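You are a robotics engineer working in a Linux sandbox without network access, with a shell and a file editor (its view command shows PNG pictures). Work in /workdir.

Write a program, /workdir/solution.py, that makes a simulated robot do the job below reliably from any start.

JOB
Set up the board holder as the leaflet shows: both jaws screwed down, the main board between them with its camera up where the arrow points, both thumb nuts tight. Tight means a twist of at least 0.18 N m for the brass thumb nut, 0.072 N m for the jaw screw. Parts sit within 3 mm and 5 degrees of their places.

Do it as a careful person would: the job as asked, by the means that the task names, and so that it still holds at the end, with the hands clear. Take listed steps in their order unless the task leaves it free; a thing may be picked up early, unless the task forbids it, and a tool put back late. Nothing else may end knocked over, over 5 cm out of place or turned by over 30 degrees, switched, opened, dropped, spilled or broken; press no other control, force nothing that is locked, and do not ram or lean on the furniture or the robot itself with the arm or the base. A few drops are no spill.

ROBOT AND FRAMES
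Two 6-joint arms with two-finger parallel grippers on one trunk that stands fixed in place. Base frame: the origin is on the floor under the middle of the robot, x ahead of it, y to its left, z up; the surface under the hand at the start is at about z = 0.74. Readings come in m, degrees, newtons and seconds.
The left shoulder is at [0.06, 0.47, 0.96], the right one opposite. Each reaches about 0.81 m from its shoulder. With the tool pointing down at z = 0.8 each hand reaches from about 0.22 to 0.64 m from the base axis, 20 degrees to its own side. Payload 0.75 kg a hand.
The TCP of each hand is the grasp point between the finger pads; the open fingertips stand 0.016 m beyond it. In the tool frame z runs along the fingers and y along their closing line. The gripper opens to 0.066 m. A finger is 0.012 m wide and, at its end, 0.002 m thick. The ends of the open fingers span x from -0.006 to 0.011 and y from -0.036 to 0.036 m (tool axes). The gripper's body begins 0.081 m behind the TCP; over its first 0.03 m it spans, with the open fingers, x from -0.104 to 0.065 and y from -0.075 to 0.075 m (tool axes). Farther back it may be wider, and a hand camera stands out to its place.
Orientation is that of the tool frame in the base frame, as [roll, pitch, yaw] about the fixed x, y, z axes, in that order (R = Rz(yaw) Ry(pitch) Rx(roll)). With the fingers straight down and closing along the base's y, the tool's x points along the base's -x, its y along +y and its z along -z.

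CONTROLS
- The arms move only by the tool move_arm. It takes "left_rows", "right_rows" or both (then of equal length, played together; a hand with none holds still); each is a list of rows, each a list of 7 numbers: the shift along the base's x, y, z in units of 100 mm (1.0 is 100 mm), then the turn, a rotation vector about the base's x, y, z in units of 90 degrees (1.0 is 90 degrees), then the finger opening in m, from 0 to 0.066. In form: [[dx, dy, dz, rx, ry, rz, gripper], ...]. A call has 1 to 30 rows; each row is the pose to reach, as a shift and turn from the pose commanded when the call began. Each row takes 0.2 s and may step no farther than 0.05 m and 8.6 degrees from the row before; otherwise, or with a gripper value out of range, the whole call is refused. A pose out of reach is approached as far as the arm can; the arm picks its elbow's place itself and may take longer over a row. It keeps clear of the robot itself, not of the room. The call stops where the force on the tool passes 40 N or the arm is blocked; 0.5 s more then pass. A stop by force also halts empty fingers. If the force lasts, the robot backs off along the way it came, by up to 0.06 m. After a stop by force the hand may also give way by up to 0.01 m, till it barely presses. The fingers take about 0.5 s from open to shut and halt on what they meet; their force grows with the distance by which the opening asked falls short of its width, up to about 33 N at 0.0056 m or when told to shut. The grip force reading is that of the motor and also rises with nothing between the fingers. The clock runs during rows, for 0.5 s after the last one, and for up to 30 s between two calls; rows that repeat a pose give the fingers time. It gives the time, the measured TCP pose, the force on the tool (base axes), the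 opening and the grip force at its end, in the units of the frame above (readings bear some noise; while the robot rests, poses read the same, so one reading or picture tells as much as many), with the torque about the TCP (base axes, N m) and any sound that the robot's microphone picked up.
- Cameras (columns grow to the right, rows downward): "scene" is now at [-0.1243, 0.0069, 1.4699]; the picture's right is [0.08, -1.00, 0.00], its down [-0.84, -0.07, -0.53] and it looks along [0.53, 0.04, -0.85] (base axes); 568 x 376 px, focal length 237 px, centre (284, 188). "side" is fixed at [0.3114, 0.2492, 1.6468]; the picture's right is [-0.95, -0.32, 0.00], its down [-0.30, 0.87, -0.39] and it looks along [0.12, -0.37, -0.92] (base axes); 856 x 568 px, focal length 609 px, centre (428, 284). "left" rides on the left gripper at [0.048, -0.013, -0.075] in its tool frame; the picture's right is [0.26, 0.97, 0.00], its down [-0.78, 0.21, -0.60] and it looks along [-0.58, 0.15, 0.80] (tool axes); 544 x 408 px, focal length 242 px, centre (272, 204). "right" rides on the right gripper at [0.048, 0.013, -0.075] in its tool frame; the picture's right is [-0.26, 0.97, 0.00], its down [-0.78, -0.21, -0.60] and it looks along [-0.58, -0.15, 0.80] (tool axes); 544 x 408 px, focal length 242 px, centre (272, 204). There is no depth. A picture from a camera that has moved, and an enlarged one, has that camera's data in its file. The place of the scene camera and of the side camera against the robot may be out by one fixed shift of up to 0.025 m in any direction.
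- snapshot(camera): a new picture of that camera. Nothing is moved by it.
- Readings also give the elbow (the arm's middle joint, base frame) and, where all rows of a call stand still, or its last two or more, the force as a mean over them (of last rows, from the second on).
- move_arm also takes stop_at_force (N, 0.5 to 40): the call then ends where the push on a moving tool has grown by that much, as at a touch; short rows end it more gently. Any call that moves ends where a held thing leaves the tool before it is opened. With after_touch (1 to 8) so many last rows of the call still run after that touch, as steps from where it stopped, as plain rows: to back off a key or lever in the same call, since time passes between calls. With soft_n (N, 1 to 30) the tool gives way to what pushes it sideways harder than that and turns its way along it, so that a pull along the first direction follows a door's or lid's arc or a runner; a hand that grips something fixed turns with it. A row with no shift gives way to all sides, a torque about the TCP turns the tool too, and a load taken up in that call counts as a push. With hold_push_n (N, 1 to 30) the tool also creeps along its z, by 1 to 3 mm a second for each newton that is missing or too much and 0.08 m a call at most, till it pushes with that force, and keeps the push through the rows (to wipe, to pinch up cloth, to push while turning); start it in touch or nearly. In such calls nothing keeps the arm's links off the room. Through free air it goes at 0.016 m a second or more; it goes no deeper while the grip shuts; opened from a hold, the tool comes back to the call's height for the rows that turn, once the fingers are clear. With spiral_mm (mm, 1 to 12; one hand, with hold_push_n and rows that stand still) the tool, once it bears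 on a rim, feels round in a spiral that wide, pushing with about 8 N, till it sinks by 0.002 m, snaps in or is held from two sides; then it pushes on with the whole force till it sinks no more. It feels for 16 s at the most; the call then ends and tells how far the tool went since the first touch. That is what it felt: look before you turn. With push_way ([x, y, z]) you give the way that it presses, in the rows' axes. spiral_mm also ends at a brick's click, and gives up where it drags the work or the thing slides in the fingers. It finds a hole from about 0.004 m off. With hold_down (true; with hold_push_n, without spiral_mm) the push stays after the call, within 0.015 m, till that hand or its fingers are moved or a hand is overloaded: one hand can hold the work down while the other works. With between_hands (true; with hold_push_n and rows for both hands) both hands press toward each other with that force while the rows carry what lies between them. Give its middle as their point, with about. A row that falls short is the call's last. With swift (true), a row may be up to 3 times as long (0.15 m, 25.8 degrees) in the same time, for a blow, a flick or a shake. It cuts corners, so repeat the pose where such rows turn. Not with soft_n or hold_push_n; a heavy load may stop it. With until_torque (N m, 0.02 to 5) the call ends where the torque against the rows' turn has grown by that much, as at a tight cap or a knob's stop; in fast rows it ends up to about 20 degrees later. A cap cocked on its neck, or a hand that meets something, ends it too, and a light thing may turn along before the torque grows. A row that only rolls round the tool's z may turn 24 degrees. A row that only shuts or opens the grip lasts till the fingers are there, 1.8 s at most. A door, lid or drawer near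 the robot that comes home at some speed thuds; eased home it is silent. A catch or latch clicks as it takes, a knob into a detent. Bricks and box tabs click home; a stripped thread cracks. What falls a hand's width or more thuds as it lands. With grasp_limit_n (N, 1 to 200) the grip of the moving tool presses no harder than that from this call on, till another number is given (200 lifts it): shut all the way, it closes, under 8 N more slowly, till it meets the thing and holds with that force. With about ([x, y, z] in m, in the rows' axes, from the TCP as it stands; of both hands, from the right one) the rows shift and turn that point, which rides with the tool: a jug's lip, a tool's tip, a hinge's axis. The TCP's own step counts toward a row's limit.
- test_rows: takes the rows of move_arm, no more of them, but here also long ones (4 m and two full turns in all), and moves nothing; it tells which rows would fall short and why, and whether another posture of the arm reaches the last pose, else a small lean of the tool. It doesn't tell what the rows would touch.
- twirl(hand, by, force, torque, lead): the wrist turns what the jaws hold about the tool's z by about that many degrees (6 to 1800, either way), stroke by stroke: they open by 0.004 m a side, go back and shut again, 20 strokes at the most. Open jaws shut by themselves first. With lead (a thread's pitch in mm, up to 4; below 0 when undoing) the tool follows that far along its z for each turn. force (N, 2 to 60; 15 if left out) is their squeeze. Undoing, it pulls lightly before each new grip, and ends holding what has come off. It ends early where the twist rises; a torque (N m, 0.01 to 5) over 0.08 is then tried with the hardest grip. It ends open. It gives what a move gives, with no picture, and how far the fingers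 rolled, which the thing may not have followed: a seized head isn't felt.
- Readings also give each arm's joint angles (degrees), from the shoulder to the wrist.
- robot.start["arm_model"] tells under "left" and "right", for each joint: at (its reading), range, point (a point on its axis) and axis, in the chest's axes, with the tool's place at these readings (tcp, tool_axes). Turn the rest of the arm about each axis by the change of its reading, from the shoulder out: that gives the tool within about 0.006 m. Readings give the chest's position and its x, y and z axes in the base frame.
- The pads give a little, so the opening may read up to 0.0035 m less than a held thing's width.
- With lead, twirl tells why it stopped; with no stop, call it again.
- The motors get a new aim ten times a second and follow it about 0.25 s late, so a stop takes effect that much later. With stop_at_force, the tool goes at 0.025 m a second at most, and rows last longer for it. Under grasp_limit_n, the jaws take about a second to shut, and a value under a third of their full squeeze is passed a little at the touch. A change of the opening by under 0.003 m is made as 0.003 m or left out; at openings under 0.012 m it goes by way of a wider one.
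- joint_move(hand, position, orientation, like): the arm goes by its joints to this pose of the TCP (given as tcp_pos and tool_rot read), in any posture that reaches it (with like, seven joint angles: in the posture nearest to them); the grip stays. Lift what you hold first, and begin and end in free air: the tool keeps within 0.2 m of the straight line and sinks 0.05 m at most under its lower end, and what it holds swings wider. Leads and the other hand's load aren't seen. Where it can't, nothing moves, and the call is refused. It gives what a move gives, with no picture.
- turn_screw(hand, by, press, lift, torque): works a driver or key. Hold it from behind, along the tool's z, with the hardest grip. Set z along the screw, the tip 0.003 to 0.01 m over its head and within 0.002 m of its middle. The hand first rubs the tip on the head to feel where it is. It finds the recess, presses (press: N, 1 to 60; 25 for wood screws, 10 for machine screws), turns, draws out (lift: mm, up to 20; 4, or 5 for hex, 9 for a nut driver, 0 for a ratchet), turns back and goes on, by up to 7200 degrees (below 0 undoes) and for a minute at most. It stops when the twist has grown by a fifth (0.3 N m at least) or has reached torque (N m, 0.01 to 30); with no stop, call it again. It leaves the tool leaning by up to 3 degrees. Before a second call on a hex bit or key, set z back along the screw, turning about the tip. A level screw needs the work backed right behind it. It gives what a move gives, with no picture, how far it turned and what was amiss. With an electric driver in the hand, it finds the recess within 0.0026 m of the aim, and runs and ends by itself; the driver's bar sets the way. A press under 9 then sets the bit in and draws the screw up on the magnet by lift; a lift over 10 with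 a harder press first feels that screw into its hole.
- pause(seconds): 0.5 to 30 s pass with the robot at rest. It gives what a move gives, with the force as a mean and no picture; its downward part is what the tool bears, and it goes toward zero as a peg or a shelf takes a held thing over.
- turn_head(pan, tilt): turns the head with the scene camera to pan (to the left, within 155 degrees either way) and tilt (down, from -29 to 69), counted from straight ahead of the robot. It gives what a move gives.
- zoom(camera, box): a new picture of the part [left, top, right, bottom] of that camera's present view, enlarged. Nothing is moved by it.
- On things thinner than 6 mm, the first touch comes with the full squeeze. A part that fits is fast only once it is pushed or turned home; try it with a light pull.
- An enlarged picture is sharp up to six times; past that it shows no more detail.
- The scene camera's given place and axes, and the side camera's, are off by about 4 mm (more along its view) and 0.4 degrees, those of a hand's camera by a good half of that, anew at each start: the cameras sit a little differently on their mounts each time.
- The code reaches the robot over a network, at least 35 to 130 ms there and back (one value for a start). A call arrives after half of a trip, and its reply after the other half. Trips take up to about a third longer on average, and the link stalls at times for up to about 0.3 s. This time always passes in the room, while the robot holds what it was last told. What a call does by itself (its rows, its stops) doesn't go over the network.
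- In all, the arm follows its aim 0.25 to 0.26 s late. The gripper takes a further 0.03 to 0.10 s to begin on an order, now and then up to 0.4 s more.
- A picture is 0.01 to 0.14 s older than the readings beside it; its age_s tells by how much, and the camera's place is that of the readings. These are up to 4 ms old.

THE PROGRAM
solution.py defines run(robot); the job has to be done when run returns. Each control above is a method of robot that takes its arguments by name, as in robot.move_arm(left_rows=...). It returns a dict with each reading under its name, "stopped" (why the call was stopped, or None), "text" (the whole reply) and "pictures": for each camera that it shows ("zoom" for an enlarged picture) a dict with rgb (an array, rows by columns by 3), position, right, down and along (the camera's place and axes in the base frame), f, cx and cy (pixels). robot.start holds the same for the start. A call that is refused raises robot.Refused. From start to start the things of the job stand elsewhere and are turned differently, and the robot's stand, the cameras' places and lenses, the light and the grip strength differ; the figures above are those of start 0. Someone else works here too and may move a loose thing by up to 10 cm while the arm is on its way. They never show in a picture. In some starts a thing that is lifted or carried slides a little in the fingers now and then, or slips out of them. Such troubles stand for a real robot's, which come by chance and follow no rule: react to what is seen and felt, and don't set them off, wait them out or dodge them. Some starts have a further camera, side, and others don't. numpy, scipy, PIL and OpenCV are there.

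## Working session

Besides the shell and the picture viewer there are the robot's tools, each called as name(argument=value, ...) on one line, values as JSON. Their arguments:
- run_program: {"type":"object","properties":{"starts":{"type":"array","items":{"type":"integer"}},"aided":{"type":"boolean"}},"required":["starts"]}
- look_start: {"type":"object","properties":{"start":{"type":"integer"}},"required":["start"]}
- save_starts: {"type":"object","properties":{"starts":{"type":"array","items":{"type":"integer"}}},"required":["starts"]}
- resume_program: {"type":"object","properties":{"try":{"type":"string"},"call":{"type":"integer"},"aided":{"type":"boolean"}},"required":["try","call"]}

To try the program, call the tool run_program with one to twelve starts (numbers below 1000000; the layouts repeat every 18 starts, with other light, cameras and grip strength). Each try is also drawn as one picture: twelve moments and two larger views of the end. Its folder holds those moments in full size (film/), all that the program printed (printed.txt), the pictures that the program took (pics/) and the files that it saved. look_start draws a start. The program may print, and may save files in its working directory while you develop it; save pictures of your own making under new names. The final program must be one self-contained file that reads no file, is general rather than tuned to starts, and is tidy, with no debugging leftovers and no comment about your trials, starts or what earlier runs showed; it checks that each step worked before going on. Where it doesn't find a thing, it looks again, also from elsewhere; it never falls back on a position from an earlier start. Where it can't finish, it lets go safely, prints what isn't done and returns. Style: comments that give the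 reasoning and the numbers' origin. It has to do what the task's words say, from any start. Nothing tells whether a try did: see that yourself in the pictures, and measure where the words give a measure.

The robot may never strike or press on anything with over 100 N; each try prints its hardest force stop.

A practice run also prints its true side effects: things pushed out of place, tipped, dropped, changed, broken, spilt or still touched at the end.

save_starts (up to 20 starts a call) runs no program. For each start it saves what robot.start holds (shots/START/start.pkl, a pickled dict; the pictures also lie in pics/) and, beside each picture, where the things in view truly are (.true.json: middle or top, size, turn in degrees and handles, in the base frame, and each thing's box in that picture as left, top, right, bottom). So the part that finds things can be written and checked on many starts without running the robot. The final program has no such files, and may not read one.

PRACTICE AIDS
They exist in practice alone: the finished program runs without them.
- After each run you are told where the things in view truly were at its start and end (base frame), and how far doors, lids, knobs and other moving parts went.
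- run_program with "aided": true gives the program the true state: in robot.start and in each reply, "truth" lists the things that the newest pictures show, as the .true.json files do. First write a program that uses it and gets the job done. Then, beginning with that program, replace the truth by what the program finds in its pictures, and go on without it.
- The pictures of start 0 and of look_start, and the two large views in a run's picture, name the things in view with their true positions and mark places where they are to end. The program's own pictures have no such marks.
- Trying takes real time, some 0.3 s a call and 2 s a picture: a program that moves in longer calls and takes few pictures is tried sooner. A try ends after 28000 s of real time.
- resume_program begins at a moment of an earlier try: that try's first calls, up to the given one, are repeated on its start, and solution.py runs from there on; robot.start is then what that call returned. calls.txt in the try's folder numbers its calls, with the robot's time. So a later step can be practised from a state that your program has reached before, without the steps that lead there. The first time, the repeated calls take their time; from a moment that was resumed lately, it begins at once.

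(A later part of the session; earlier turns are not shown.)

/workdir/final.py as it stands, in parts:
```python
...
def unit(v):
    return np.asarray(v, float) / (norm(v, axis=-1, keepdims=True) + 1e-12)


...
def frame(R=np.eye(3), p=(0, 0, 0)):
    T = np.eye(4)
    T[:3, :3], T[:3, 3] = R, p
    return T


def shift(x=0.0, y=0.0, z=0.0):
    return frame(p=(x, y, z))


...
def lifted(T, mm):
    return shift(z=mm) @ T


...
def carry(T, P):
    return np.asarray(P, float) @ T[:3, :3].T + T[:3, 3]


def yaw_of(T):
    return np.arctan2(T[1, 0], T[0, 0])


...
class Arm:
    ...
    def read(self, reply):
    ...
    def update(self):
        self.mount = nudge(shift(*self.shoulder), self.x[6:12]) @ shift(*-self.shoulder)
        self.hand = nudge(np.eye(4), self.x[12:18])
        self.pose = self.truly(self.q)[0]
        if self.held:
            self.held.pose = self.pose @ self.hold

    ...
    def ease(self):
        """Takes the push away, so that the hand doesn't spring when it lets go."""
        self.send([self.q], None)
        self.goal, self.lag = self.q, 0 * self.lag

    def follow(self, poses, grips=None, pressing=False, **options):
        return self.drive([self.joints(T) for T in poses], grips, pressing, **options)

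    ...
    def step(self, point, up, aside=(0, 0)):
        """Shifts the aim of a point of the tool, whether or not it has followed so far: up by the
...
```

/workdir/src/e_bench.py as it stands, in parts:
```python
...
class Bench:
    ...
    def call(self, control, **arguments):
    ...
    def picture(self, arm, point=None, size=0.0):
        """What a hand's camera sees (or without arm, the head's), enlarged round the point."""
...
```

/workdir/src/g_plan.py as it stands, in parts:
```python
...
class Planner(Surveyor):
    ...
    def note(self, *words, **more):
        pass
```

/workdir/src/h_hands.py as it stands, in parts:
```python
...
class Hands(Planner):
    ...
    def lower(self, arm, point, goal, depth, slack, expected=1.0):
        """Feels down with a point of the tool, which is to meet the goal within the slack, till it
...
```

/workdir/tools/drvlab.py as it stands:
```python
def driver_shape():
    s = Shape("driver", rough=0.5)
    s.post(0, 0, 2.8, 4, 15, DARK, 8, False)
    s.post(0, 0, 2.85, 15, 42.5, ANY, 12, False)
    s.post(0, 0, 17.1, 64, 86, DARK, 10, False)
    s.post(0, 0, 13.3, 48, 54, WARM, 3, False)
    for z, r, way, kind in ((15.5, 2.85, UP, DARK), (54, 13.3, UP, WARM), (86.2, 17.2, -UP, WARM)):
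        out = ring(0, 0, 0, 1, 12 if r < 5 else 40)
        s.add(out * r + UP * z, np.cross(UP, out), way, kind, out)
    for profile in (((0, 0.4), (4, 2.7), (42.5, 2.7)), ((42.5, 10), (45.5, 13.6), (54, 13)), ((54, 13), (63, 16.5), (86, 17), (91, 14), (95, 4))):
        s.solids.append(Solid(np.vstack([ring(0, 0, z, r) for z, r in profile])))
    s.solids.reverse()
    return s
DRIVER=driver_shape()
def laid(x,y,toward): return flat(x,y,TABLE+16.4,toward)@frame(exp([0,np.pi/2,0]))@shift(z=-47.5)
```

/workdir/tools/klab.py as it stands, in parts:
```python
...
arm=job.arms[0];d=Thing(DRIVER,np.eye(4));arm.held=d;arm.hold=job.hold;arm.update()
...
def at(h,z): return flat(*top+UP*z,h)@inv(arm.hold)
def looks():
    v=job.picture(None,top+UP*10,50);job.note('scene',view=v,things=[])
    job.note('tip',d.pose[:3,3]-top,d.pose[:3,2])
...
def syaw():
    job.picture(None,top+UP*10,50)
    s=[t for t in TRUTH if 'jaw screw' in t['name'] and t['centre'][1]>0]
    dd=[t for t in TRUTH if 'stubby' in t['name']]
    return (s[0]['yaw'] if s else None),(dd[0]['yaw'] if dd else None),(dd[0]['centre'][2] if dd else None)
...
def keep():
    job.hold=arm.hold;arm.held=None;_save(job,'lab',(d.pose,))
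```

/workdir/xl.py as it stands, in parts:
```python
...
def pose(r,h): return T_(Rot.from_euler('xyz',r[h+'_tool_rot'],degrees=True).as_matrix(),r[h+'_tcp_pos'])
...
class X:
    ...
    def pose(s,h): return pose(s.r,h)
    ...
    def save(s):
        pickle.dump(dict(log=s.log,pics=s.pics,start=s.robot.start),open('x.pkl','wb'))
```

View /tmp/a.png

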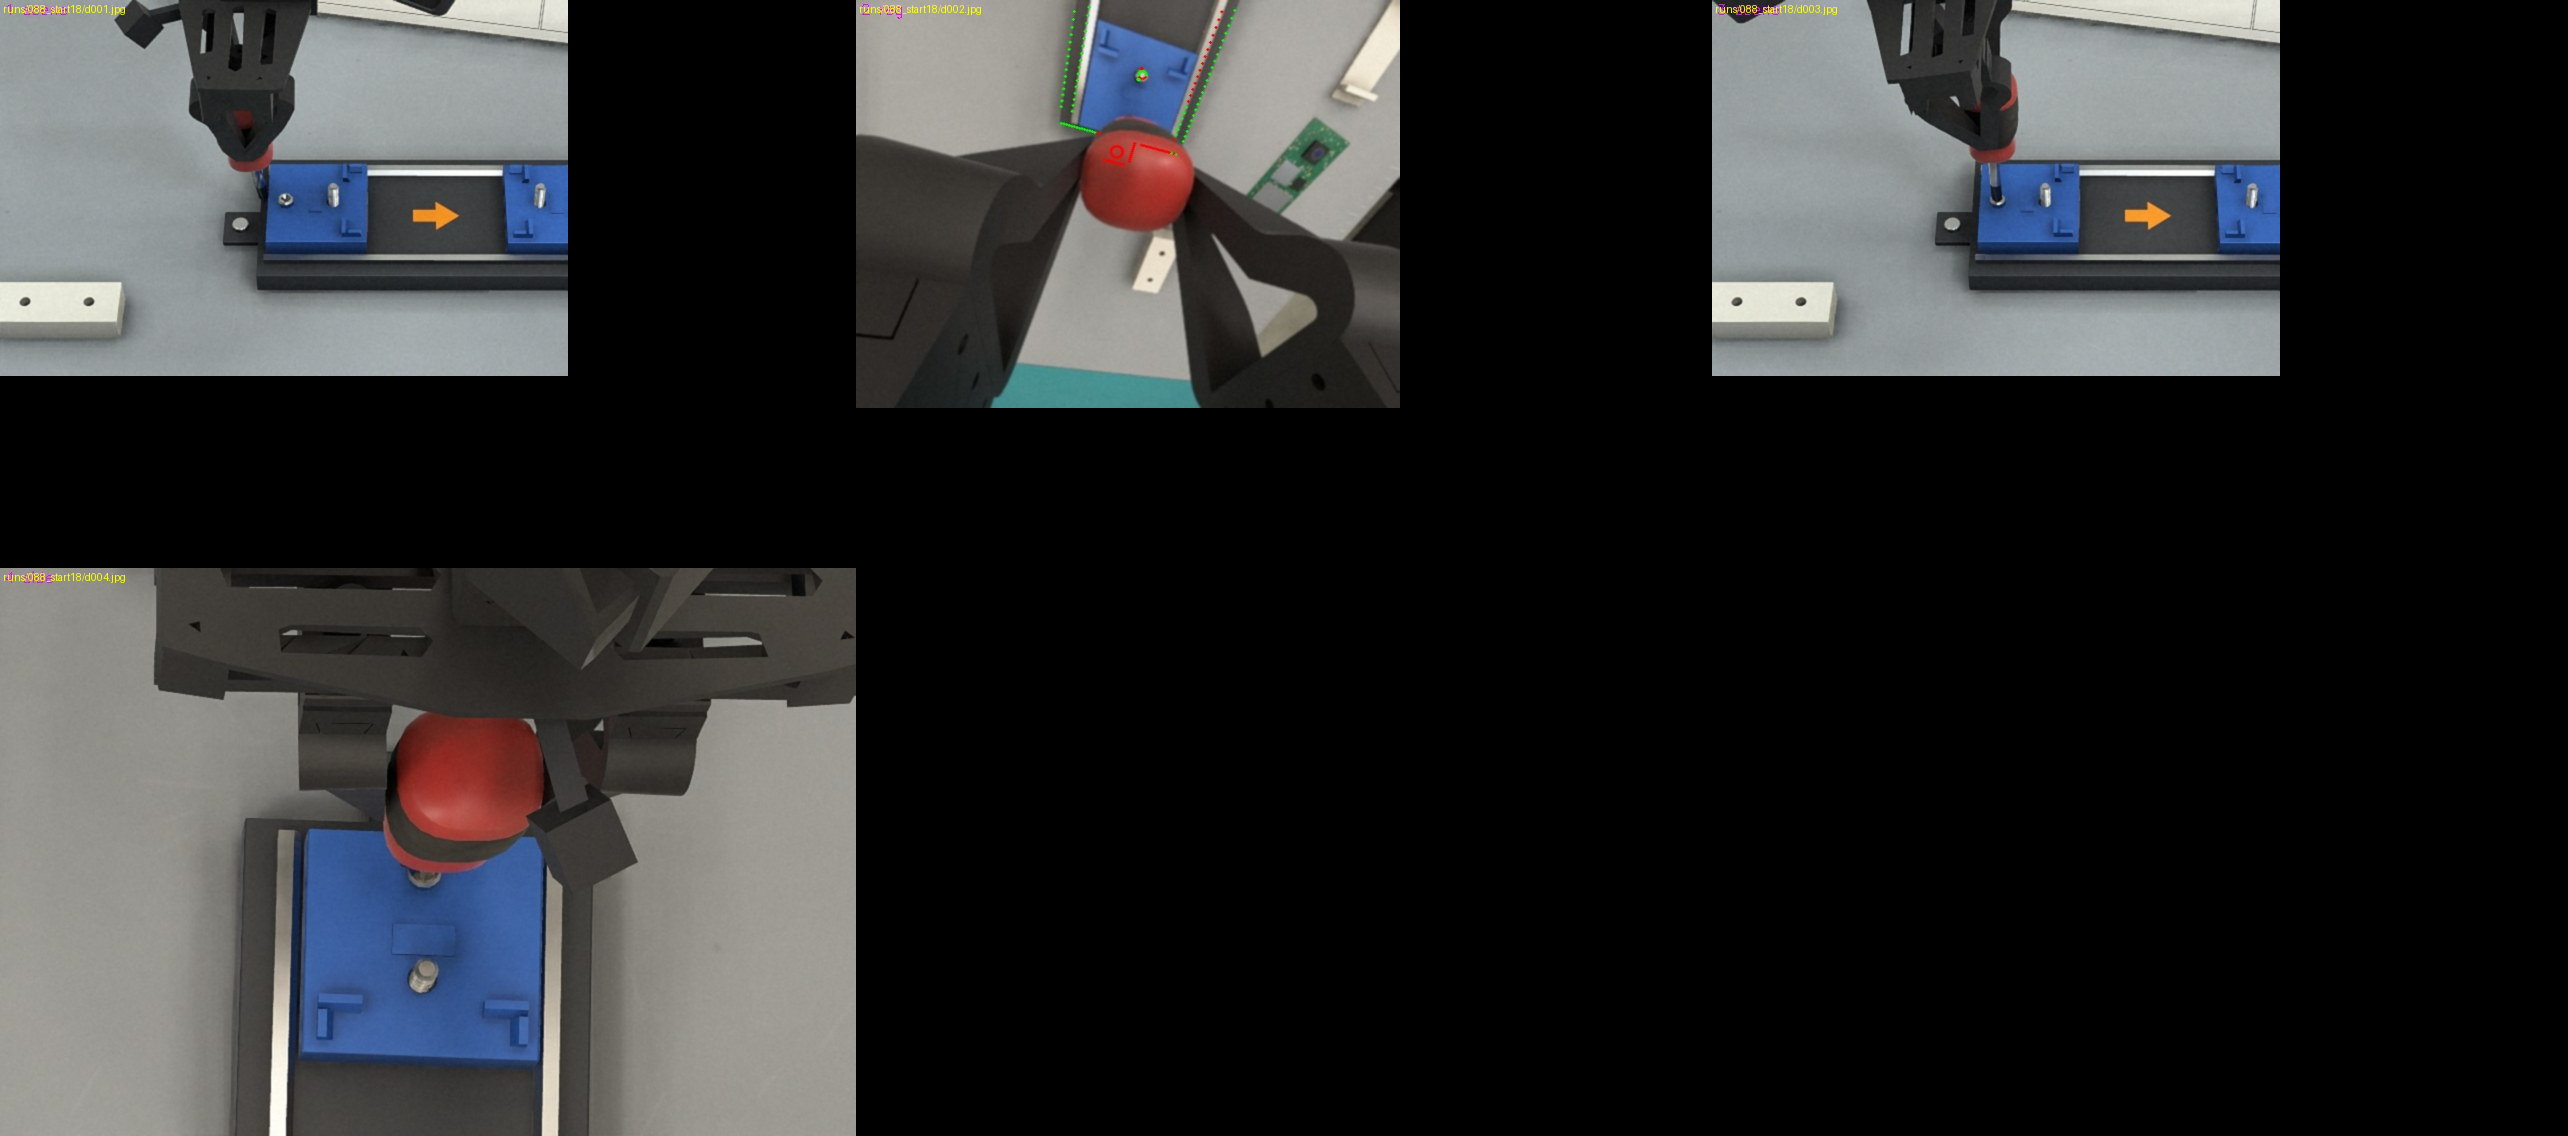

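```bash
cd /workdir; ls runs/088_start18/ck*; echo /workdir/runs/088_start18/ck1090_lab.pkl > resume.txt
cat > probe.py <<'E'
def probe(job,pose):
    globals()['job']=job;exec(open('/workdir/tools/klab.py').read(),globals())
    def mean(n=8):
        o=[]
        for k in range(n):
            job.call('pause',seconds=.5);o.append([np.array(LAST['left_wrist_torque'])@arm.told[:3,2],*LAST['left_ft_force']])
        o=np.array(o);return 'tz %.3f'%(-o[:,0].mean()),o[:,1:4].mean(0).round()
    off=shift(-.5,0,0)
    arm.go(off@at(rad(270),4),off@at(rad(255),4));job.note('free-',*mean());arm.go(off@at(rad(260),4));job.note('free+',*mean())
    job.lower(arm,arm.hold[:3,3],top+off[:3,3],4,.6,3)
    job.note('down',d.pose[:3,3]-top,*mean())
    for h in [255,250,245,240,*range(244,305,4),*range(300,227,-4)]:
        r=arm.follow([off@at(rad(h),-9)],pressing=True)
        job.note('%.0f'%h,'%.0f'%(deg(yaw_of(d.pose))%360),d.pose[:3,3]-top,*mean(),syaw()[0])
        if r['stopped']: break
    keep()
E
```

```text
runs/088_start18/ck1090_lab.pkl
```

resume_program(try="088_start18", call=1093, aided=true)

```text
start 18: the program ran to its end; ended at 1700 s after 425 calls; force stops 0; side effects: bh driver is still touched; picture: runs/089_start18/film.png
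truly, at the start (base frame, m): blue holder jaw middle [0.502, 0.169, 0.748], turned 127.0 degrees; blue holder jaw middle [0.485, -0.204, 0.748], turned 13.0 degrees; green main board middle [0.334, 0.076, 0.742], turned -103.0 degrees; jaw screw middle [0.42, 0.205, 0.755], turned -90.0 degrees; jaw screw middle [0.42, 0.169, 0.755], turned -90.0 degrees; brass thumb nut middle [0.412, -0.186, 0.746], turned -58.0 degrees; brass thumb nut middle [0.444, -0.312, 0.746], turned 1.0 degrees; stubby screwdriver middle [0.328, 0.217, 0.756], turned -102.0 degrees; leaflet middle [0.748, -0.065, 0.873], turned -100.0 degrees
truly, at the end (base frame, m): blue holder jaw middle [0.485, 0.042, 0.762], turned 90.0 degrees; blue holder jaw middle [0.485, -0.097, 0.762], turned -90.0 degrees; green main board middle [0.334, 0.076, 0.742], turned -103.0 degrees; jaw screw middle [0.485, -0.115, 0.759], turned 36.0 degrees; jaw screw middle [0.485, 0.06, 0.759], turned -18.0 degrees; brass thumb nut middle [0.412, -0.186, 0.746], turned -58.0 degrees; brass thumb nut middle [0.444, -0.312, 0.746], turned 1.0 degrees; stubby screwdriver middle [0.489, 0.066, 0.814], turned 54.0 degrees; leaflet middle [0.748, -0.065, 0.873], turned -100.0 degrees; yellow screwdriver middle [0.368, -0.735, 0.81], turned 137.0 degrees
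```

```bash
cd /workdir; cat runs/089_start18/log.txt | grep -v step | cut -d' ' -f2-
```

```text
free- tz 0.007 [-11.0 10.0 -0.0]
free+ tz -0.012 [16.0 -15.0 -3.0]
down [-1.0 -0.6 -3.4] tz -0.016 [1.0 -1.0 8.0]
255 255 [-1.7 -2.6 -3.7] tz 0.018 [-11.0 9.0 4.0] -18.00
250 250 [-2.0 -2.9 -3.6] tz 0.013 [-12.0 10.0 4.0] -18.00
245 245 [-2.1 -2.7 -3.7] tz 0.013 [-11.0 9.0 3.0] -18.00
240 240 [-1.9 -2.8 -3.4] tz 0.023 [-12.0 10.0 4.0] -18.00
244 244 [-1.3 -1.9 -3.8] tz 0.001 [17.0 -16.0 -3.0] -18.00
248 248 [-1.7 -1.6 -3.8] tz -0.013 [14.0 -13.0 -3.0] -18.00
252 252 [-1.1 -1.5 -3.8] tz -0.012 [14.0 -13.0 -2.0] -18.00
256 256 [-1.8 -1.3 -4.0] tz 0.000 [14.0 -13.0 -3.0] -18.00
260 260 [-1.7 -2.1 -2.7] tz -0.008 [6.0 -5.0 -3.0] -18.00
264 264 [-1.8 -2.0 -4.0] tz 0.005 [10.0 -9.0 -3.0] -18.00
268 268 [-1.7 -1.6 -3.8] tz -0.012 [7.0 -7.0 -4.0] -18.00
272 272 [-1.7 -1.3 -4.1] tz -0.009 [13.0 -12.0 -3.0] -18.00
276 276 [-1.3 -1.6 -4.1] tz -0.001 [13.0 -12.0 -3.0] -18.00
280 280 [-1.3 -0.4 -3.7] tz 0.007 [12.0 -11.0 -3.0] -18.00
284 284 [-1.7 -0.2 -3.6] tz -0.008 [12.0 -12.0 -3.0] -18.00
288 288 [-1.6 -0.3 -4.0] tz 0.005 [12.0 -12.0 -3.0] -18.00
292 291 [-1.2 0.2 -3.5] tz -0.001 [9.0 -9.0 -3.0] -18.00
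296 296 [-1.1 -0.5 -2.1] tz -0.008 [5.0 -5.0 -3.0] -18.00
300 300 [-0.7 -1.2 -2.0] tz 0.002 [10.0 -10.0 -2.0] -18.00
304 304 [-0.3 -0.6 -2.3] tz 0.011 [7.0 -7.0 -2.0] -18.00
300 300 [-2.5 0.6 -3.8] tz 0.008 [-3.0 2.0 5.0] -18.00
296 296 [-2.3 -0.3 -3.9] tz -0.000 [-8.0 8.0 3.0] -18.00
292 292 [-2.4 -1.2 -3.7] tz 0.024 [-6.0 6.0 3.0] -18.00
288 288 [-2.2 -1.4 -3.8] tz 0.027 [-9.0 8.0 4.0] -18.00
284 284 [-1.8 -2.1 -3.9] tz -0.009 [-10.0 8.0 3.0] -18.00
280 280 [-2.1 -2.3 -4.0] tz 0.014 [3.0 -4.0 6.0] -18.00
276 276 [-2.0 -2.3 -3.8] tz 0.009 [-9.0 8.0 3.0] -18.00
272 272 [-1.7 -2.6 -3.8] tz 0.016 [2.0 -3.0 6.0] -18.00
268 268 [-1.7 -2.8 -4.0] tz 0.007 [-10.0 9.0 3.0] -18.00
264 264 [-2.0 -3.1 -3.9] tz 0.030 [2.0 -4.0 6.0] -18.00
260 260 [-2.0 -3.0 -4.2] tz 0.034 [7.0 -8.0 7.0] -18.00
256 256 [-1.9 -3.5 -4.1] tz 0.021 [-11.0 9.0 3.0] -18.00
252 252 [-2.1 -3.5 -4.0] tz 0.017 [-11.0 9.0 4.0] -18.00
248 248 [-2.3 -3.2 -4.0] tz 0.043 [-11.0 9.0 4.0] -18.00
244 244 [-2.5 -2.9 -4.0] tz 0.013 [-11.0 10.0 3.0] -18.00
240 240 [-2.1 -2.9 -4.0] tz 0.005 [-11.0 9.0 3.0] -18.00
236 236 [-2.2 -2.9 -3.9] tz 0.010 [-12.0 10.0 3.0] -18.00
232 232 [1.1 -1.3 -3.9] tz 0.010 [9.0 -8.0 7.0] -18.00
228 229 [0.6 -1.5 -4.2] tz 0.013 [-1.0 1.0 5.0] -18.00
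t=1699/414
```

```bash
cd /workdir; rm -f /tmp/a.png; python - <<'E'
from PIL import Image
def c(f,x,y,r): return Image.open(f).crop((x-r,y-r,x+r,y+r)).resize((400,400),Image.BICUBIC)
ims=[c('runs/088_start18/d003.jpg',285,190,25),c('runs/088_start18/d004.jpg',425,305,40),c('runs/080_start18/d001.jpg',285,190,25),c('runs/080_start18/d002.jpg',425,305,40)]
M=Image.new('RGB',(1600,400))
for k,i in enumerate(ims): M.paste(i,(400*k,0))
M.save('/tmp/a.png')
E
grep -m12 step runs/089_start18/log.txt
```

```text
c1109   step False [-1.9 -0.6] 8.30
c1110   step True [-1.4 1.1] 0.78
c1111   step True [-1.8 1.1] -0.47
c1112   step False [-1.6 1.3] -2.02
c1113   step False [-1.5 1.2] -2.03
c1114   step False [-1.6 1.4] -2.48
c1115   step False [-1.5 1.2] -3.08
c1116   step False [-0.57 0.03] -3.39
c1117   step False [-0.44 0.02] -3.40
```

View /tmp/a.png

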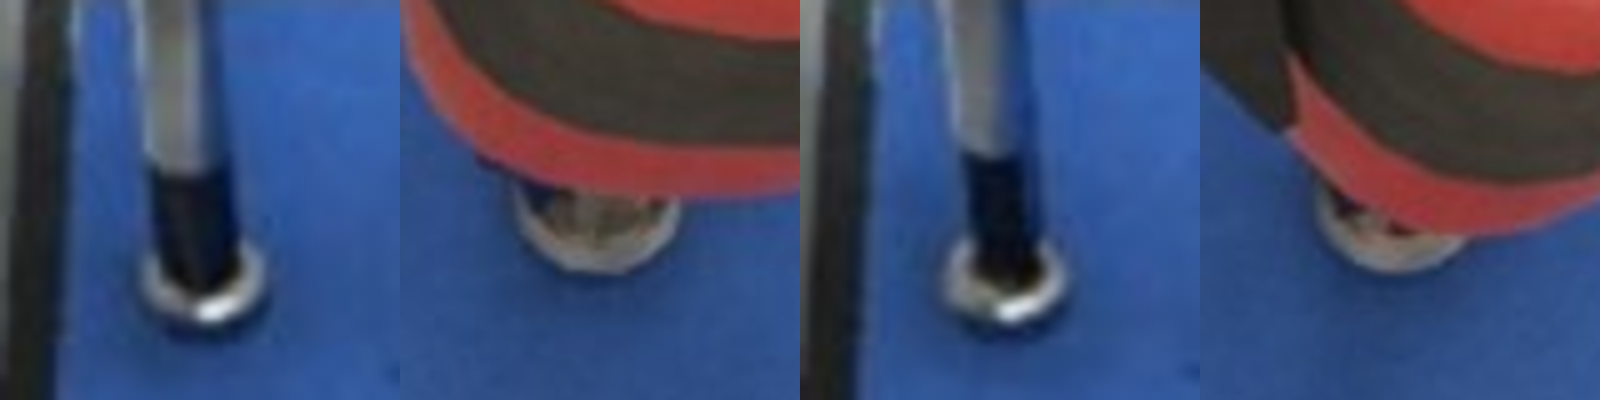

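```bash
cd /workdir; 
cat > probe.py <<'E'
def probe(job,pose):
    globals()['job']=job;exec(open('/workdir/tools/klab.py').read(),globals())
    def mean(n=6):
        o=[]
        for k in range(n):
            job.call('pause',seconds=.5);o.append([np.array(LAST['left_wrist_torque'])@arm.told[:3,2],*LAST['left_ft_force']])
        o=np.array(o);return -o[:,0].mean(),o[:,1:4].mean(0).round()
    p=arm.hold[:3,3]
    for x,y in ((1,0),(2.5,0),(1,1.5),(4,0),(-.5,0),(1,-1.5)):
        off=shift(x,y,0)
        arm.ease();arm.go(lifted(arm.pose,5));arm.go(off@at(rad(280),7),off@at(rad(272),6));
        job.lower(arm,p,top+off[:3,3],3,.5,3)
        job.note('down',x,y,d.pose[:3,3]-top);looks()
        if d.pose[2,3]-top[2]<-2.9: continue
        for h in (264,256,250,245,240,236):
            arm.follow([off@at(rad(h),-7)],pressing=True);t=mean()[0];job.note('h',h,d.pose[:3,3]-top,t)
            if t>.1: break
        if t>.1: break
    else: return
    job.note('in','%.3f'%t,syaw()[0]);h0=h
    for h in [*range(h0+4,305,4),*range(300,227,-4)]:
        r=arm.follow([off@at(rad(h),-7)],pressing=True);t,F=mean(8)
        job.note('%.0f'%h,'%.0f'%(deg(yaw_of(d.pose))%360),d.pose[:3,3]-top,'%.3f'%t,F,syaw()[0])
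        if r['stopped']: break
    keep()
E
```

```text
(no output)
```

resume_program(try="088_start18", call=1093, aided=true)

```text
start 18: the program ran to its end; ended at 1510 s after 224 calls; force stops 0; side effects: bh driver is still touched; picture: runs/090_start18/film.png
truly, at the start (base frame, m): blue holder jaw middle [0.502, 0.169, 0.748], turned 127.0 degrees; blue holder jaw middle [0.485, -0.204, 0.748], turned 13.0 degrees; green main board middle [0.334, 0.076, 0.742], turned -103.0 degrees; jaw screw middle [0.42, 0.205, 0.755], turned -90.0 degrees; jaw screw middle [0.42, 0.169, 0.755], turned -90.0 degrees; brass thumb nut middle [0.412, -0.186, 0.746], turned -58.0 degrees; brass thumb nut middle [0.444, -0.312, 0.746], turned 1.0 degrees; stubby screwdriver middle [0.328, 0.217, 0.756], turned -102.0 degrees; leaflet middle [0.748, -0.065, 0.873], turned -100.0 degrees
truly, at the end (base frame, m): blue holder jaw middle [0.485, 0.042, 0.762], turned 90.0 degrees; blue holder jaw middle [0.485, -0.097, 0.762], turned -90.0 degrees; green main board middle [0.334, 0.076, 0.742], turned -103.0 degrees; jaw screw middle [0.485, -0.115, 0.759], turned 36.0 degrees; jaw screw middle [0.485, 0.06, 0.759], turned -18.0 degrees; brass thumb nut middle [0.412, -0.186, 0.746], turned -58.0 degrees; brass thumb nut middle [0.444, -0.312, 0.746], turned 1.0 degrees; stubby screwdriver middle [0.487, 0.065, 0.814], turned 68.0 degrees; leaflet middle [0.748, -0.065, 0.873], turned -100.0 degrees; yellow screwdriver middle [0.368, -0.735, 0.81], turned 137.0 degrees
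```

```bash
cd /workdir; cat runs/090_start18/log.txt | grep -v "step\|scene\|tip" | cut -d' ' -f2-
```

```text
down 1 0 [1.4 0.3 -0.1]
h 264 [0.1 0.1 -3.6] 0.01
h 256 [-0.3 -0.7 -3.3] 0.01
h 250 [-0.8 -1.1 -3.3] 0.02
h 245 [-1.4 -1.5 -3.4] 0.02
h 240 [-1.6 -1.4 -3.4] 0.02
h 236 [-1.4 -1.8 -3.3] 0.03
down 2.50 0 [1.8 2.4 -3.5]
down 1 1.50 [-0.2 2.9 -3.5]
down 4 0 [4.3 0.7 -0.0]
h 264 [4.6 -1.4 -3.8] 0.03
h 256 [3.8 -2.1 -3.7] 0.01
h 250 [3.2 -2.5 -3.6] 0.02
h 245 [3.0 -2.7 -3.5] 0.03
h 240 [2.8 -3.2 -3.8] 0.01
h 236 [2.1 -3.4 -3.8] 0.02
down -0.50 0 [-0.9 -0.3 0.4]
h 264 [-1.4 -0.7 -3.8] 0.02
h 256 [-1.1 -2.1 -3.9] 0.03
h 250 [-1.5 -2.3 -3.9] 0.02
h 245 [-1.1 -2.5 -4.0] 0.03
h 240 [-1.1 -2.4 -3.8] 0.01
h 236 [-0.6 -1.9 -4.0] 0.02
down 1 -1.50 [1.2 -1.2 1.9]
h 264 [0.2 -0.4 -4.0] 0.05
h 256 [-0.9 -1.2 -4.1] 0.02
h 250 [-1.2 -1.3 -3.9] 0.03
h 245 [-1.4 -1.6 -3.9] 0.03
h 240 [-1.4 -1.9 -4.2] 0.02
h 236 [-1.0 -2.2 -4.1] 0.01
t=1510/198
```

```bash
cd /workdir; rm -f /tmp/a.png; python - <<'E'
from PIL import Image
import glob
def c(f,x,y,r): return Image.open(f).crop((x-r,y-r-25,x+r,y+r)).resize((250,354),Image.BICUBIC)
ims=[c(f,285,190,30) for f in sorted(glob.glob('runs/090_start18/d00*.jpg'))]
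M=Image.new('RGB',(1500,354))
for k,i in enumerate(ims): M.paste(i,(250*k,0))
M.save('/tmp/a.png')
E
```

```text
(no output)
```

View /tmp/a.png

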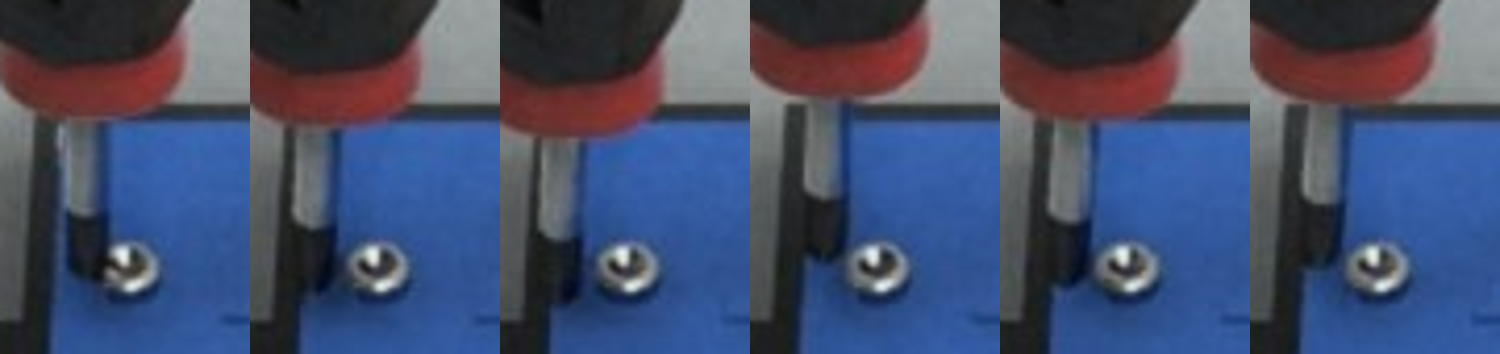

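```bash
cd /workdir; 
cat > probe.py <<'E'
def probe(job,pose):
    globals()['job']=job;exec(open('/workdir/tools/klab.py').read(),globals())
    def mean(n=6):
        o=[]
        for k in range(n):
            job.call('pause',seconds=.5);o.append([np.array(LAST['left_wrist_torque'])@arm.told[:3,2],*LAST['left_ft_force']])
        o=np.array(o);return -o[:,0].mean(),o[:,1:4].mean(0).round()
    p=arm.hold[:3,3];off=shift(.3,-1.2,0)
    for k in range(6):
        miss=(d.pose[:3,3]-top-off[:3,3])[:2]
        if norm(miss)>.3: arm.step(p,0,-.6*miss)
    looks()
    for k in range(7):
        arm.step(p,-1.3);job.note('s',d.pose[:3,3]-top)
    looks();keep()
E
```

```text
(no output)
```

resume_program(try="088_start18", call=1093, aided=true)

```text
start 18: the program ran to its end; ended at 1289 s after 15 calls; force stops 0; side effects: bh driver is still touched; picture: runs/091_start18/film.png
truly, at the start (base frame, m): blue holder jaw middle [0.502, 0.169, 0.748], turned 127.0 degrees; blue holder jaw middle [0.485, -0.204, 0.748], turned 13.0 degrees; green main board middle [0.334, 0.076, 0.742], turned -103.0 degrees; jaw screw middle [0.42, 0.205, 0.755], turned -90.0 degrees; jaw screw middle [0.42, 0.169, 0.755], turned -90.0 degrees; brass thumb nut middle [0.412, -0.186, 0.746], turned -58.0 degrees; brass thumb nut middle [0.444, -0.312, 0.746], turned 1.0 degrees; stubby screwdriver middle [0.328, 0.217, 0.756], turned -102.0 degrees; leaflet middle [0.748, -0.065, 0.873], turned -100.0 degrees
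truly, at the end (base frame, m): blue holder jaw middle [0.485, 0.042, 0.762], turned 90.0 degrees; blue holder jaw middle [0.485, -0.097, 0.762], turned -90.0 degrees; green main board middle [0.334, 0.076, 0.742], turned -103.0 degrees; jaw screw middle [0.485, -0.115, 0.759], turned 36.0 degrees; jaw screw middle [0.485, 0.06, 0.759], turned -18.0 degrees; brass thumb nut middle [0.412, -0.186, 0.746], turned -58.0 degrees; brass thumb nut middle [0.444, -0.312, 0.746], turned 1.0 degrees; stubby screwdriver middle [0.485, 0.066, 0.814], turned 105.0 degrees; leaflet middle [0.748, -0.065, 0.873], turned -100.0 degrees; yellow screwdriver middle [0.368, -0.735, 0.81], turned 137.0 degrees
```

```bash
cd /workdir; cat runs/091_start18/log.txt | grep -v "step\|scene" | cut -d' ' -f2-; ls runs/091_start18/ck*; tail -1 runs/091_start18/calls.txt
cat > tools/tips.py <<'E'
from PIL import Image
import glob,sys
def c(f,x,y,r): return Image.open(f).crop((x-r,y-r-25,x+r,y+r)).resize((250,354),Image.BICUBIC)
ims=[c(f,285,190,30) for f in sorted(glob.glob(sys.argv[1]+'/d0*.jpg'))]
M=Image.new('RGB',(250*len(ims),354))
for k,i in enumerate(ims): M.paste(i,(250*k,0))
M.save('/tmp/a.png')
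E
rm -f /tmp/a.png; python tools/tips.py runs/091_start18
```

```text
tip [-0.3 -1.5 -0.1] [0.0 0.0 1.0]
s [-0.3 -1.6 -0.1]
s [-0.2 -2.4 -0.2]
s [-0.1 -2.3 -0.4]
s [-0.1 -2.1 -0.5]
s [0.1 -2.2 -1.0]
s [0.0 -1.5 -2.8]
s [0.4 -1.3 -3.6]
tip [0.4 -1.3 -3.6] [0.0 -0.0 1.0]
t=1289/10
runs/091_start18/ck1105_lab.pkl
1108 1289.1 s zoom
```

View /tmp/a.png

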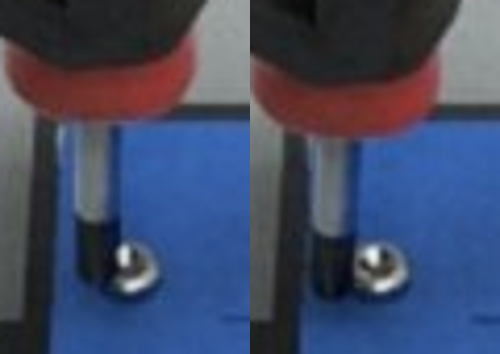

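```bash
cd /workdir; 
cat > probe.py <<'E'
def probe(job,pose):
    globals()['job']=job;exec(open('/workdir/tools/klab.py').read(),globals())
    def mean(n=6):
        o=[]
        for k in range(n):
            job.call('pause',seconds=.5);o.append([np.array(LAST['left_wrist_torque'])@arm.told[:3,2],*LAST['left_ft_force']])
        o=np.array(o);return -o[:,0].mean(),o[:,1:4].mean(0).round()
    def tipseen():
        v=job.picture(None,top+UP*10,50);job.note('scene',view=v,things=[])
        g=v.rgb.sum(2)[170:200,268:305];m=g<135;n,l,st,c=cv2.connectedComponentsWithStats(m.astype(np.uint8))
        k=max(range(1,n),key=lambda k:st[k,4]*(5<st[k,2]<16));ys,xs=np.nonzero(l==k);row=ys.min()+170;col=xs[ys<ys.min()+7].mean()+268.5
        z=d.pose[2,3]-top[2]
        return np.array([.5-(row-184+1.07*(z-.4))/1.35,-(col-285.2+.06*z)/1.72,z])
    arm.go(lifted(arm.pose,5))
    for k in range(3):
        s=tipseen();job.note('seen',s,d.pose[:3,3]-top)
        pad=carry(d.pose,UP*70);z=unit(pad-top-s);arm.hold=inv(arm.pose)@frame(exp(np.cross(d.pose[:3,2],z))@d.pose[:3,:3],top+s);arm.update()
        if k==0: arm.go(at(rad(275),8),at(rad(270),6))
        job.lower(arm,arm.hold[:3,3],top+UP*(4-k),0,.4,-9)
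    p=arm.hold[:3,3];job.lower(arm,p,top,3,.4,3);job.note('down',tipseen(),d.pose[:3,3]-top)
    for h in (264,256,250,245,240,236,232):
        arm.follow([at(rad(h),-7)],pressing=True);t=mean()[0];job.note('h',h,d.pose[:3,3]-top,t)
        if t>.1: break
    else: return looks()
    job.note('in','%.3f'%t,syaw()[0]);h0=h
    for h in [*range(h0+4,305,4),*range(300,223,-4)]:
        r=arm.follow([at(rad(h),-7)],pressing=True);t,F=mean(8)
        job.note('%.0f'%h,'%.0f'%(deg(yaw_of(d.pose))%360),d.pose[:3,3]-top,'%.3f'%t,F,syaw()[0])
        if r['stopped']: break
    keep()
E
```

```text
(no output)
```

resume_program(try="088_start18", call=1093, aided=true)

```text
start 18: the program ran to its end; ended at 1654 s after 384 calls; force stops 0; side effects: bh driver is still touched; picture: runs/092_start18/film.png
truly, at the start (base frame, m): blue holder jaw middle [0.502, 0.169, 0.748], turned 127.0 degrees; blue holder jaw middle [0.485, -0.204, 0.748], turned 13.0 degrees; green main board middle [0.334, 0.076, 0.742], turned -103.0 degrees; jaw screw middle [0.42, 0.205, 0.755], turned -90.0 degrees; jaw screw middle [0.42, 0.169, 0.755], turned -90.0 degrees; brass thumb nut middle [0.412, -0.186, 0.746], turned -58.0 degrees; brass thumb nut middle [0.444, -0.312, 0.746], turned 1.0 degrees; stubby screwdriver middle [0.328, 0.217, 0.756], turned -102.0 degrees; leaflet middle [0.748, -0.065, 0.873], turned -100.0 degrees
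truly, at the end (base frame, m): blue holder jaw middle [0.485, 0.042, 0.762], turned 90.0 degrees; blue holder jaw middle [0.485, -0.097, 0.762], turned -90.0 degrees; green main board middle [0.334, 0.076, 0.742], turned -103.0 degrees; jaw screw middle [0.485, -0.115, 0.759], turned 36.0 degrees; jaw screw middle [0.485, 0.06, 0.759], turned -38.0 degrees; brass thumb nut middle [0.412, -0.186, 0.746], turned -58.0 degrees; brass thumb nut middle [0.444, -0.312, 0.746], turned 1.0 degrees; stubby screwdriver middle [0.488, 0.063, 0.815], turned 44.0 degrees; leaflet middle [0.748, -0.065, 0.873], turned -100.0 degrees; yellow screwdriver middle [0.368, -0.735, 0.81], turned 137.0 degrees
```

```bash
cd /workdir; cat runs/092_start18/log.txt | grep -v "step\|scene" | cut -d' ' -f2-; rm -f /tmp/a.png; python tools/tips.py runs/092_start18
```

```text
seen [-1.0 4.7 8.9] [-0.0 -0.6 8.9]
seen [-2.2 -0.1 2.9] [-1.4 -0.2 2.9]
seen [-2.2 -0.2 2.9] [-2.2 -0.1 2.9]
down [1.0 0.6 -0.2] [0.54 0.54 -0.25]
h 264 [1.8 -0.8 -1.2] 0.01
h 256 [1.7 -1.1 -2.2] -0.05
h 250 [1.4 -1.3 -2.2] 0.02
h 245 [1.2 -1.4 -2.0] 0.17
in 0.167 -18.00
249 249 [0.9 -1.0 -2.1] 0.000 [16.0 -13.0 -3.0] -18.00
253 253 [0.9 -0.8 -1.9] -0.017 [14.0 -12.0 -3.0] -18.00
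257 257 [1.1 -0.6 -2.3] -0.059 [14.0 -11.0 -3.0] -16.00
261 261 [1.0 -0.4 -1.7] -0.011 [13.0 -11.0 -3.0] -12.00
265 265 [0.9 -0.1 -1.5] -0.006 [13.0 -10.0 -3.0] -9.00
269 269 [0.9 0.3 -1.4] 0.003 [13.0 -11.0 -2.0] -5.00
273 273 [1.1 0.3 -1.3] -0.004 [12.0 -10.0 -2.0] -2.00
277 277 [0.6 0.4 -1.1] -0.002 [10.0 -9.0 -2.0] 0.00
281 281 [0.5 0.3 -0.9] -0.004 [10.0 -9.0 -2.0] 0.00
285 285 [-0.25 0.05 -0.42] -0.012 [7.0 -6.0 -2.0] 0.00
289 289 [-0.24 0.13 -0.59] -0.027 [9.0 -8.0 -2.0] 0.00
293 293 [0.04 0.49 -0.86] -0.020 [10.0 -8.0 -2.0] 0.00
297 297 [-0.20 0.53 -0.81] -0.012 [10.0 -9.0 -2.0] 0.00
301 301 [-0.78 -0.09 -0.05] 0.003 [6.0 -6.0 -2.0] 0.00
300 300 [-0.20 -0.53 0.24] -0.016 [5.0 -5.0 -1.0] 0.00
296 296 [1.7 -1.5 -1.4] 0.019 [-8.0 8.0 6.0] 0.00
292 292 [1.6 -1.7 -1.5] 0.004 [-5.0 5.0 5.0] 0.00
288 288 [1.5 -1.9 -1.5] 0.014 [-4.0 4.0 6.0] 0.00
284 284 [1.3 -2.0 -1.5] 0.011 [-7.0 6.0 6.0] 0.00
280 280 [1.3 -2.3 -1.6] -0.006 [-6.0 6.0 6.0] 1.00
276 276 [1.2 -2.4 -2.6] -0.000 [-6.0 6.0 6.0] 3.00
272 272 [1.0 -2.2 -2.8] 0.006 [-6.0 6.0 4.0] 3.00
268 268 [0.5 -2.2 -2.8] 0.016 [-7.0 7.0 5.0] 2.00
264 264 [0.3 -2.4 -2.3] 0.035 [-7.0 6.0 4.0] 0.00
260 260 [0.0 -2.5 -2.4] 0.039 [-8.0 7.0 5.0] -4.00
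256 257 [-0.2 -2.3 -2.8] 0.083 [-9.0 8.0 6.0] -8.00
252 253 [0.1 -2.6 -2.7] 0.117 [-9.0 8.0 5.0] -12.00
248 249 [-0.4 -2.3 -2.7] 0.155 [-10.0 8.0 5.0] -16.00
244 245 [-0.6 -2.6 -2.7] 0.177 [-11.0 10.0 7.0] -19.00
240 241 [-0.7 -2.6 -2.8] 0.219 [-11.0 9.0 7.0] -23.00
236 238 [-0.7 -2.6 -2.8] 0.218 [-10.0 9.0 6.0] -27.00
232 234 [-0.7 -2.4 -3.0] 0.296 [-11.0 10.0 6.0] -30.00
228 230 [-0.8 -2.3 -3.0] 0.287 [-11.0 9.0 5.0] -34.00
224 226 [-0.6 -2.7 -2.8] 0.323 [-11.0 9.0 6.0] -38.00
t=1653/373
```

View /tmp/a.png

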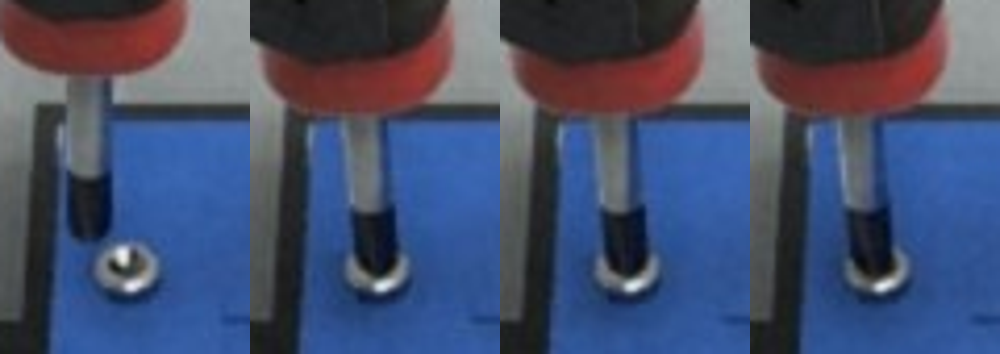

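```bash
cd /workdir; ls runs/092_start18/ck*; ls /workdir/runs/092_start18/ck*_lab.pkl > resume.txt; tail -1 runs/092_start18/calls.txt
cat > probe.py <<'E'
def probe(job,pose):
    globals()['job']=job;exec(open('/workdir/tools/klab.py').read(),globals())
    def tz(): return float(-np.array(LAST['left_wrist_torque'])@arm.told[:3,2])
    def now(): return deg(yaw_of(d.pose))%360
    def mean(n=5): return np.mean([(job.call('pause',seconds=.5),tz())[1] for k in range(n)])
    job.note('rest','%.3f'%mean(),syaw()[0])
    def turn(to,step,z,**o):
        r=arm.follow([at(rad(h),z) for h in np.arange(now()+step,to+step/9,step)][:29],pressing=True,**o)
        t=tz();job.note('to',to,o,'h%.0f'%now(),'z%.1f'%(d.pose[2,3]-top[2]),'%.3f'%t,'%.3f'%mean(),'F%.0f'%LAST['left_ft_force'][2],str(r['stopped'])[:45],syaw()[0])
    turn(231,1,-12)
    for u in (.35,.3,.25,.2,.15,.1,.06):
        turn(now()+8,.5,-12,until_torque=u)
        turn(now()-2,-1,-12)
    turn(290,2,-12);turn(304,2,-12)
    for u in (.03,.05,.072,.1,.15,.2):
        turn(now()+3,1,-10)
        turn(now()-28,-1,-7,until_torque=u)
    keep()
E
```

```text
runs/092_start18/ck1474_lab.pkl
1477 1654.0 s zoom
```

resume_program(try="092_start18", call=1477, aided=true)

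```text
start 18: the program ran to its end; ended at 1927 s after 209 calls; force stops 0; side effects: bh driver is still touched; picture: runs/093_start18/film.png
truly, at the start (base frame, m): blue holder jaw middle [0.502, 0.169, 0.748], turned 127.0 degrees; blue holder jaw middle [0.485, -0.204, 0.748], turned 13.0 degrees; green main board middle [0.334, 0.076, 0.742], turned -103.0 degrees; jaw screw middle [0.42, 0.205, 0.755], turned -90.0 degrees; jaw screw middle [0.42, 0.169, 0.755], turned -90.0 degrees; brass thumb nut middle [0.412, -0.186, 0.746], turned -58.0 degrees; brass thumb nut middle [0.444, -0.312, 0.746], turned 1.0 degrees; stubby screwdriver middle [0.328, 0.217, 0.756], turned -102.0 degrees; leaflet middle [0.748, -0.065, 0.873], turned -100.0 degrees
truly, at the end (base frame, m): blue holder jaw middle [0.485, 0.042, 0.762], turned 90.0 degrees; blue holder jaw middle [0.485, -0.097, 0.762], turned -90.0 degrees; green main board middle [0.334, 0.076, 0.742], turned -103.0 degrees; jaw screw middle [0.485, -0.115, 0.759], turned 36.0 degrees; jaw screw middle [0.485, 0.06, 0.759], turned -45.0 degrees; brass thumb nut middle [0.412, -0.186, 0.746], turned -58.0 degrees; brass thumb nut middle [0.444, -0.312, 0.746], turned 1.0 degrees; stubby screwdriver middle [0.487, 0.062, 0.815], turned 38.0 degrees; leaflet middle [0.748, -0.065, 0.873], turned -100.0 degrees; yellow screwdriver middle [0.368, -0.735, 0.81], turned 137.0 degrees
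```

```bash
cd /workdir; cat runs/093_start18/log.txt | grep -v "step\|scene" | cut -d' ' -f2- | cut -c1-150
```

```text
rest 0.277 -38.00
to 231 {} h231 z-2.9 -0.052 -0.017 F0 None -38.00
to 238.90 {'until_torque': 0.35} h237 z-3.0 -0.290 -0.205 F1 None -35.00
to 235.77 {} h237 z-2.8 0.068 0.075 F10 None -35.00
to 244.31 {'until_torque': 0.3} h243 z-3.1 -0.213 -0.189 F0 None -30.00
to 241.32 {} h242 z-2.7 0.054 0.067 F10 None -30.00
to 250.04 {'until_torque': 0.25} h249 z-3.1 -0.205 -0.130 F-0 None -24.00
to 247.11 {} h248 z-3.0 0.090 0.058 F10 None -24.00
to 255.42 {'until_torque': 0.2} h254 z-3.2 -0.208 -0.149 F-3 None -19.00
to 252.60 {} h253 z-2.9 0.038 0.041 F10 None -18.00
to 260.67 {'until_torque': 0.15} h260 z-3.2 -0.151 -0.094 F-3 None -13.00
to 258.08 {} h259 z-2.9 0.055 0.052 F8 None -13.00
to 266.49 {'until_torque': 0.1} h266 z-3.3 -0.111 -0.012 F-3 None -7.00
to 264.33 {} h265 z-2.9 0.095 0.042 F9 None -7.00
to 272.64 {'until_torque': 0.06} h270 z-2.9 0.039 0.019 F1 stopped in row 14 (left hand): the torque gre -3.00
to 268.39 {} h269 z-3.2 0.105 0.058 F12 None -3.00
to 290 {} h288 z-3.3 0.028 0.046 F0 None 15.00
to 304 {} h303 z-3.2 0.014 0.037 F1 None 30.00
to 306.47 {} h306 z-3.1 -0.008 -0.051 F-2 None 33.00
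to 277.98 {'until_torque': 0.03} h278 z-3.3 0.073 0.026 F9 None 10.00
to 280.76 {} h280 z-3.7 0.032 0.009 F-2 None 11.00
to 252.06 {'until_torque': 0.05} h260 z-3.7 -0.010 0.002 F0 stopped in row 22 (left hand): the torque gre -5.00
to 262.96 {} h263 z-3.7 -0.020 -0.039 F0 None -5.00
to 234.82 {'until_torque': 0.072} h245 z-3.8 -0.025 0.015 F-0 stopped in row 21 (left hand): the torque gre -20.00
to 247.60 {} h247 z-3.8 0.017 0.004 F-1 None -20.00
to 219.28 {'until_torque': 0.1} h222 z-3.7 0.422 0.320 F-2 None -43.00
to 223.53 {} h224 z-3.8 -0.024 -0.009 F1 None -43.00
to 195.73 {'until_torque': 0.15} h220 z-3.7 0.016 0.012 F0 stopped in row 8 (left hand): the torque grew -43.00
to 223.36 {} h223 z-3.8 0.009 -0.010 F9 None -43.00
to 195.14 {'until_torque': 0.2} h218 z-4.1 -0.046 -0.009 F-1 stopped in row 10 (left hand): the torque gre -45.00
t=1926/638
```

```bash
cd /workdir; ls /workdir/runs/093_start18/ck*_lab.pkl > resume.txt; tail -1 runs/093_start18/calls.txt
cat > probe.py <<'E'
def probe(job,pose):
    globals()['job']=job;exec(open('/workdir/tools/klab.py').read(),globals())
    arm.ease();arm.go(lifted(arm.pose,3),lifted(arm.pose,7))
    arm.follow([at(rad(a),4) for a in np.linspace(218,314,14)]+[at(rad(312),4)])
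    job.lower(arm,arm.hold[:3,3],top+[.5,-1,0],4,.5,3)
    for h in range(308,225,-6):
        r=arm.follow([at(rad(h),-9)],pressing=True)
        job.note('%.0f'%h,'%.0f'%(deg(yaw_of(d.pose))%360),d.pose[:3,3]-top,'%.3f'%arm.twist,arm.width,[l for l in txt(r) if 'sound' in l.lower() or 'hear' in l.lower()],syaw()[0])
        if r['stopped']: break
E
```

```text
1686 1926.6 s zoom
```

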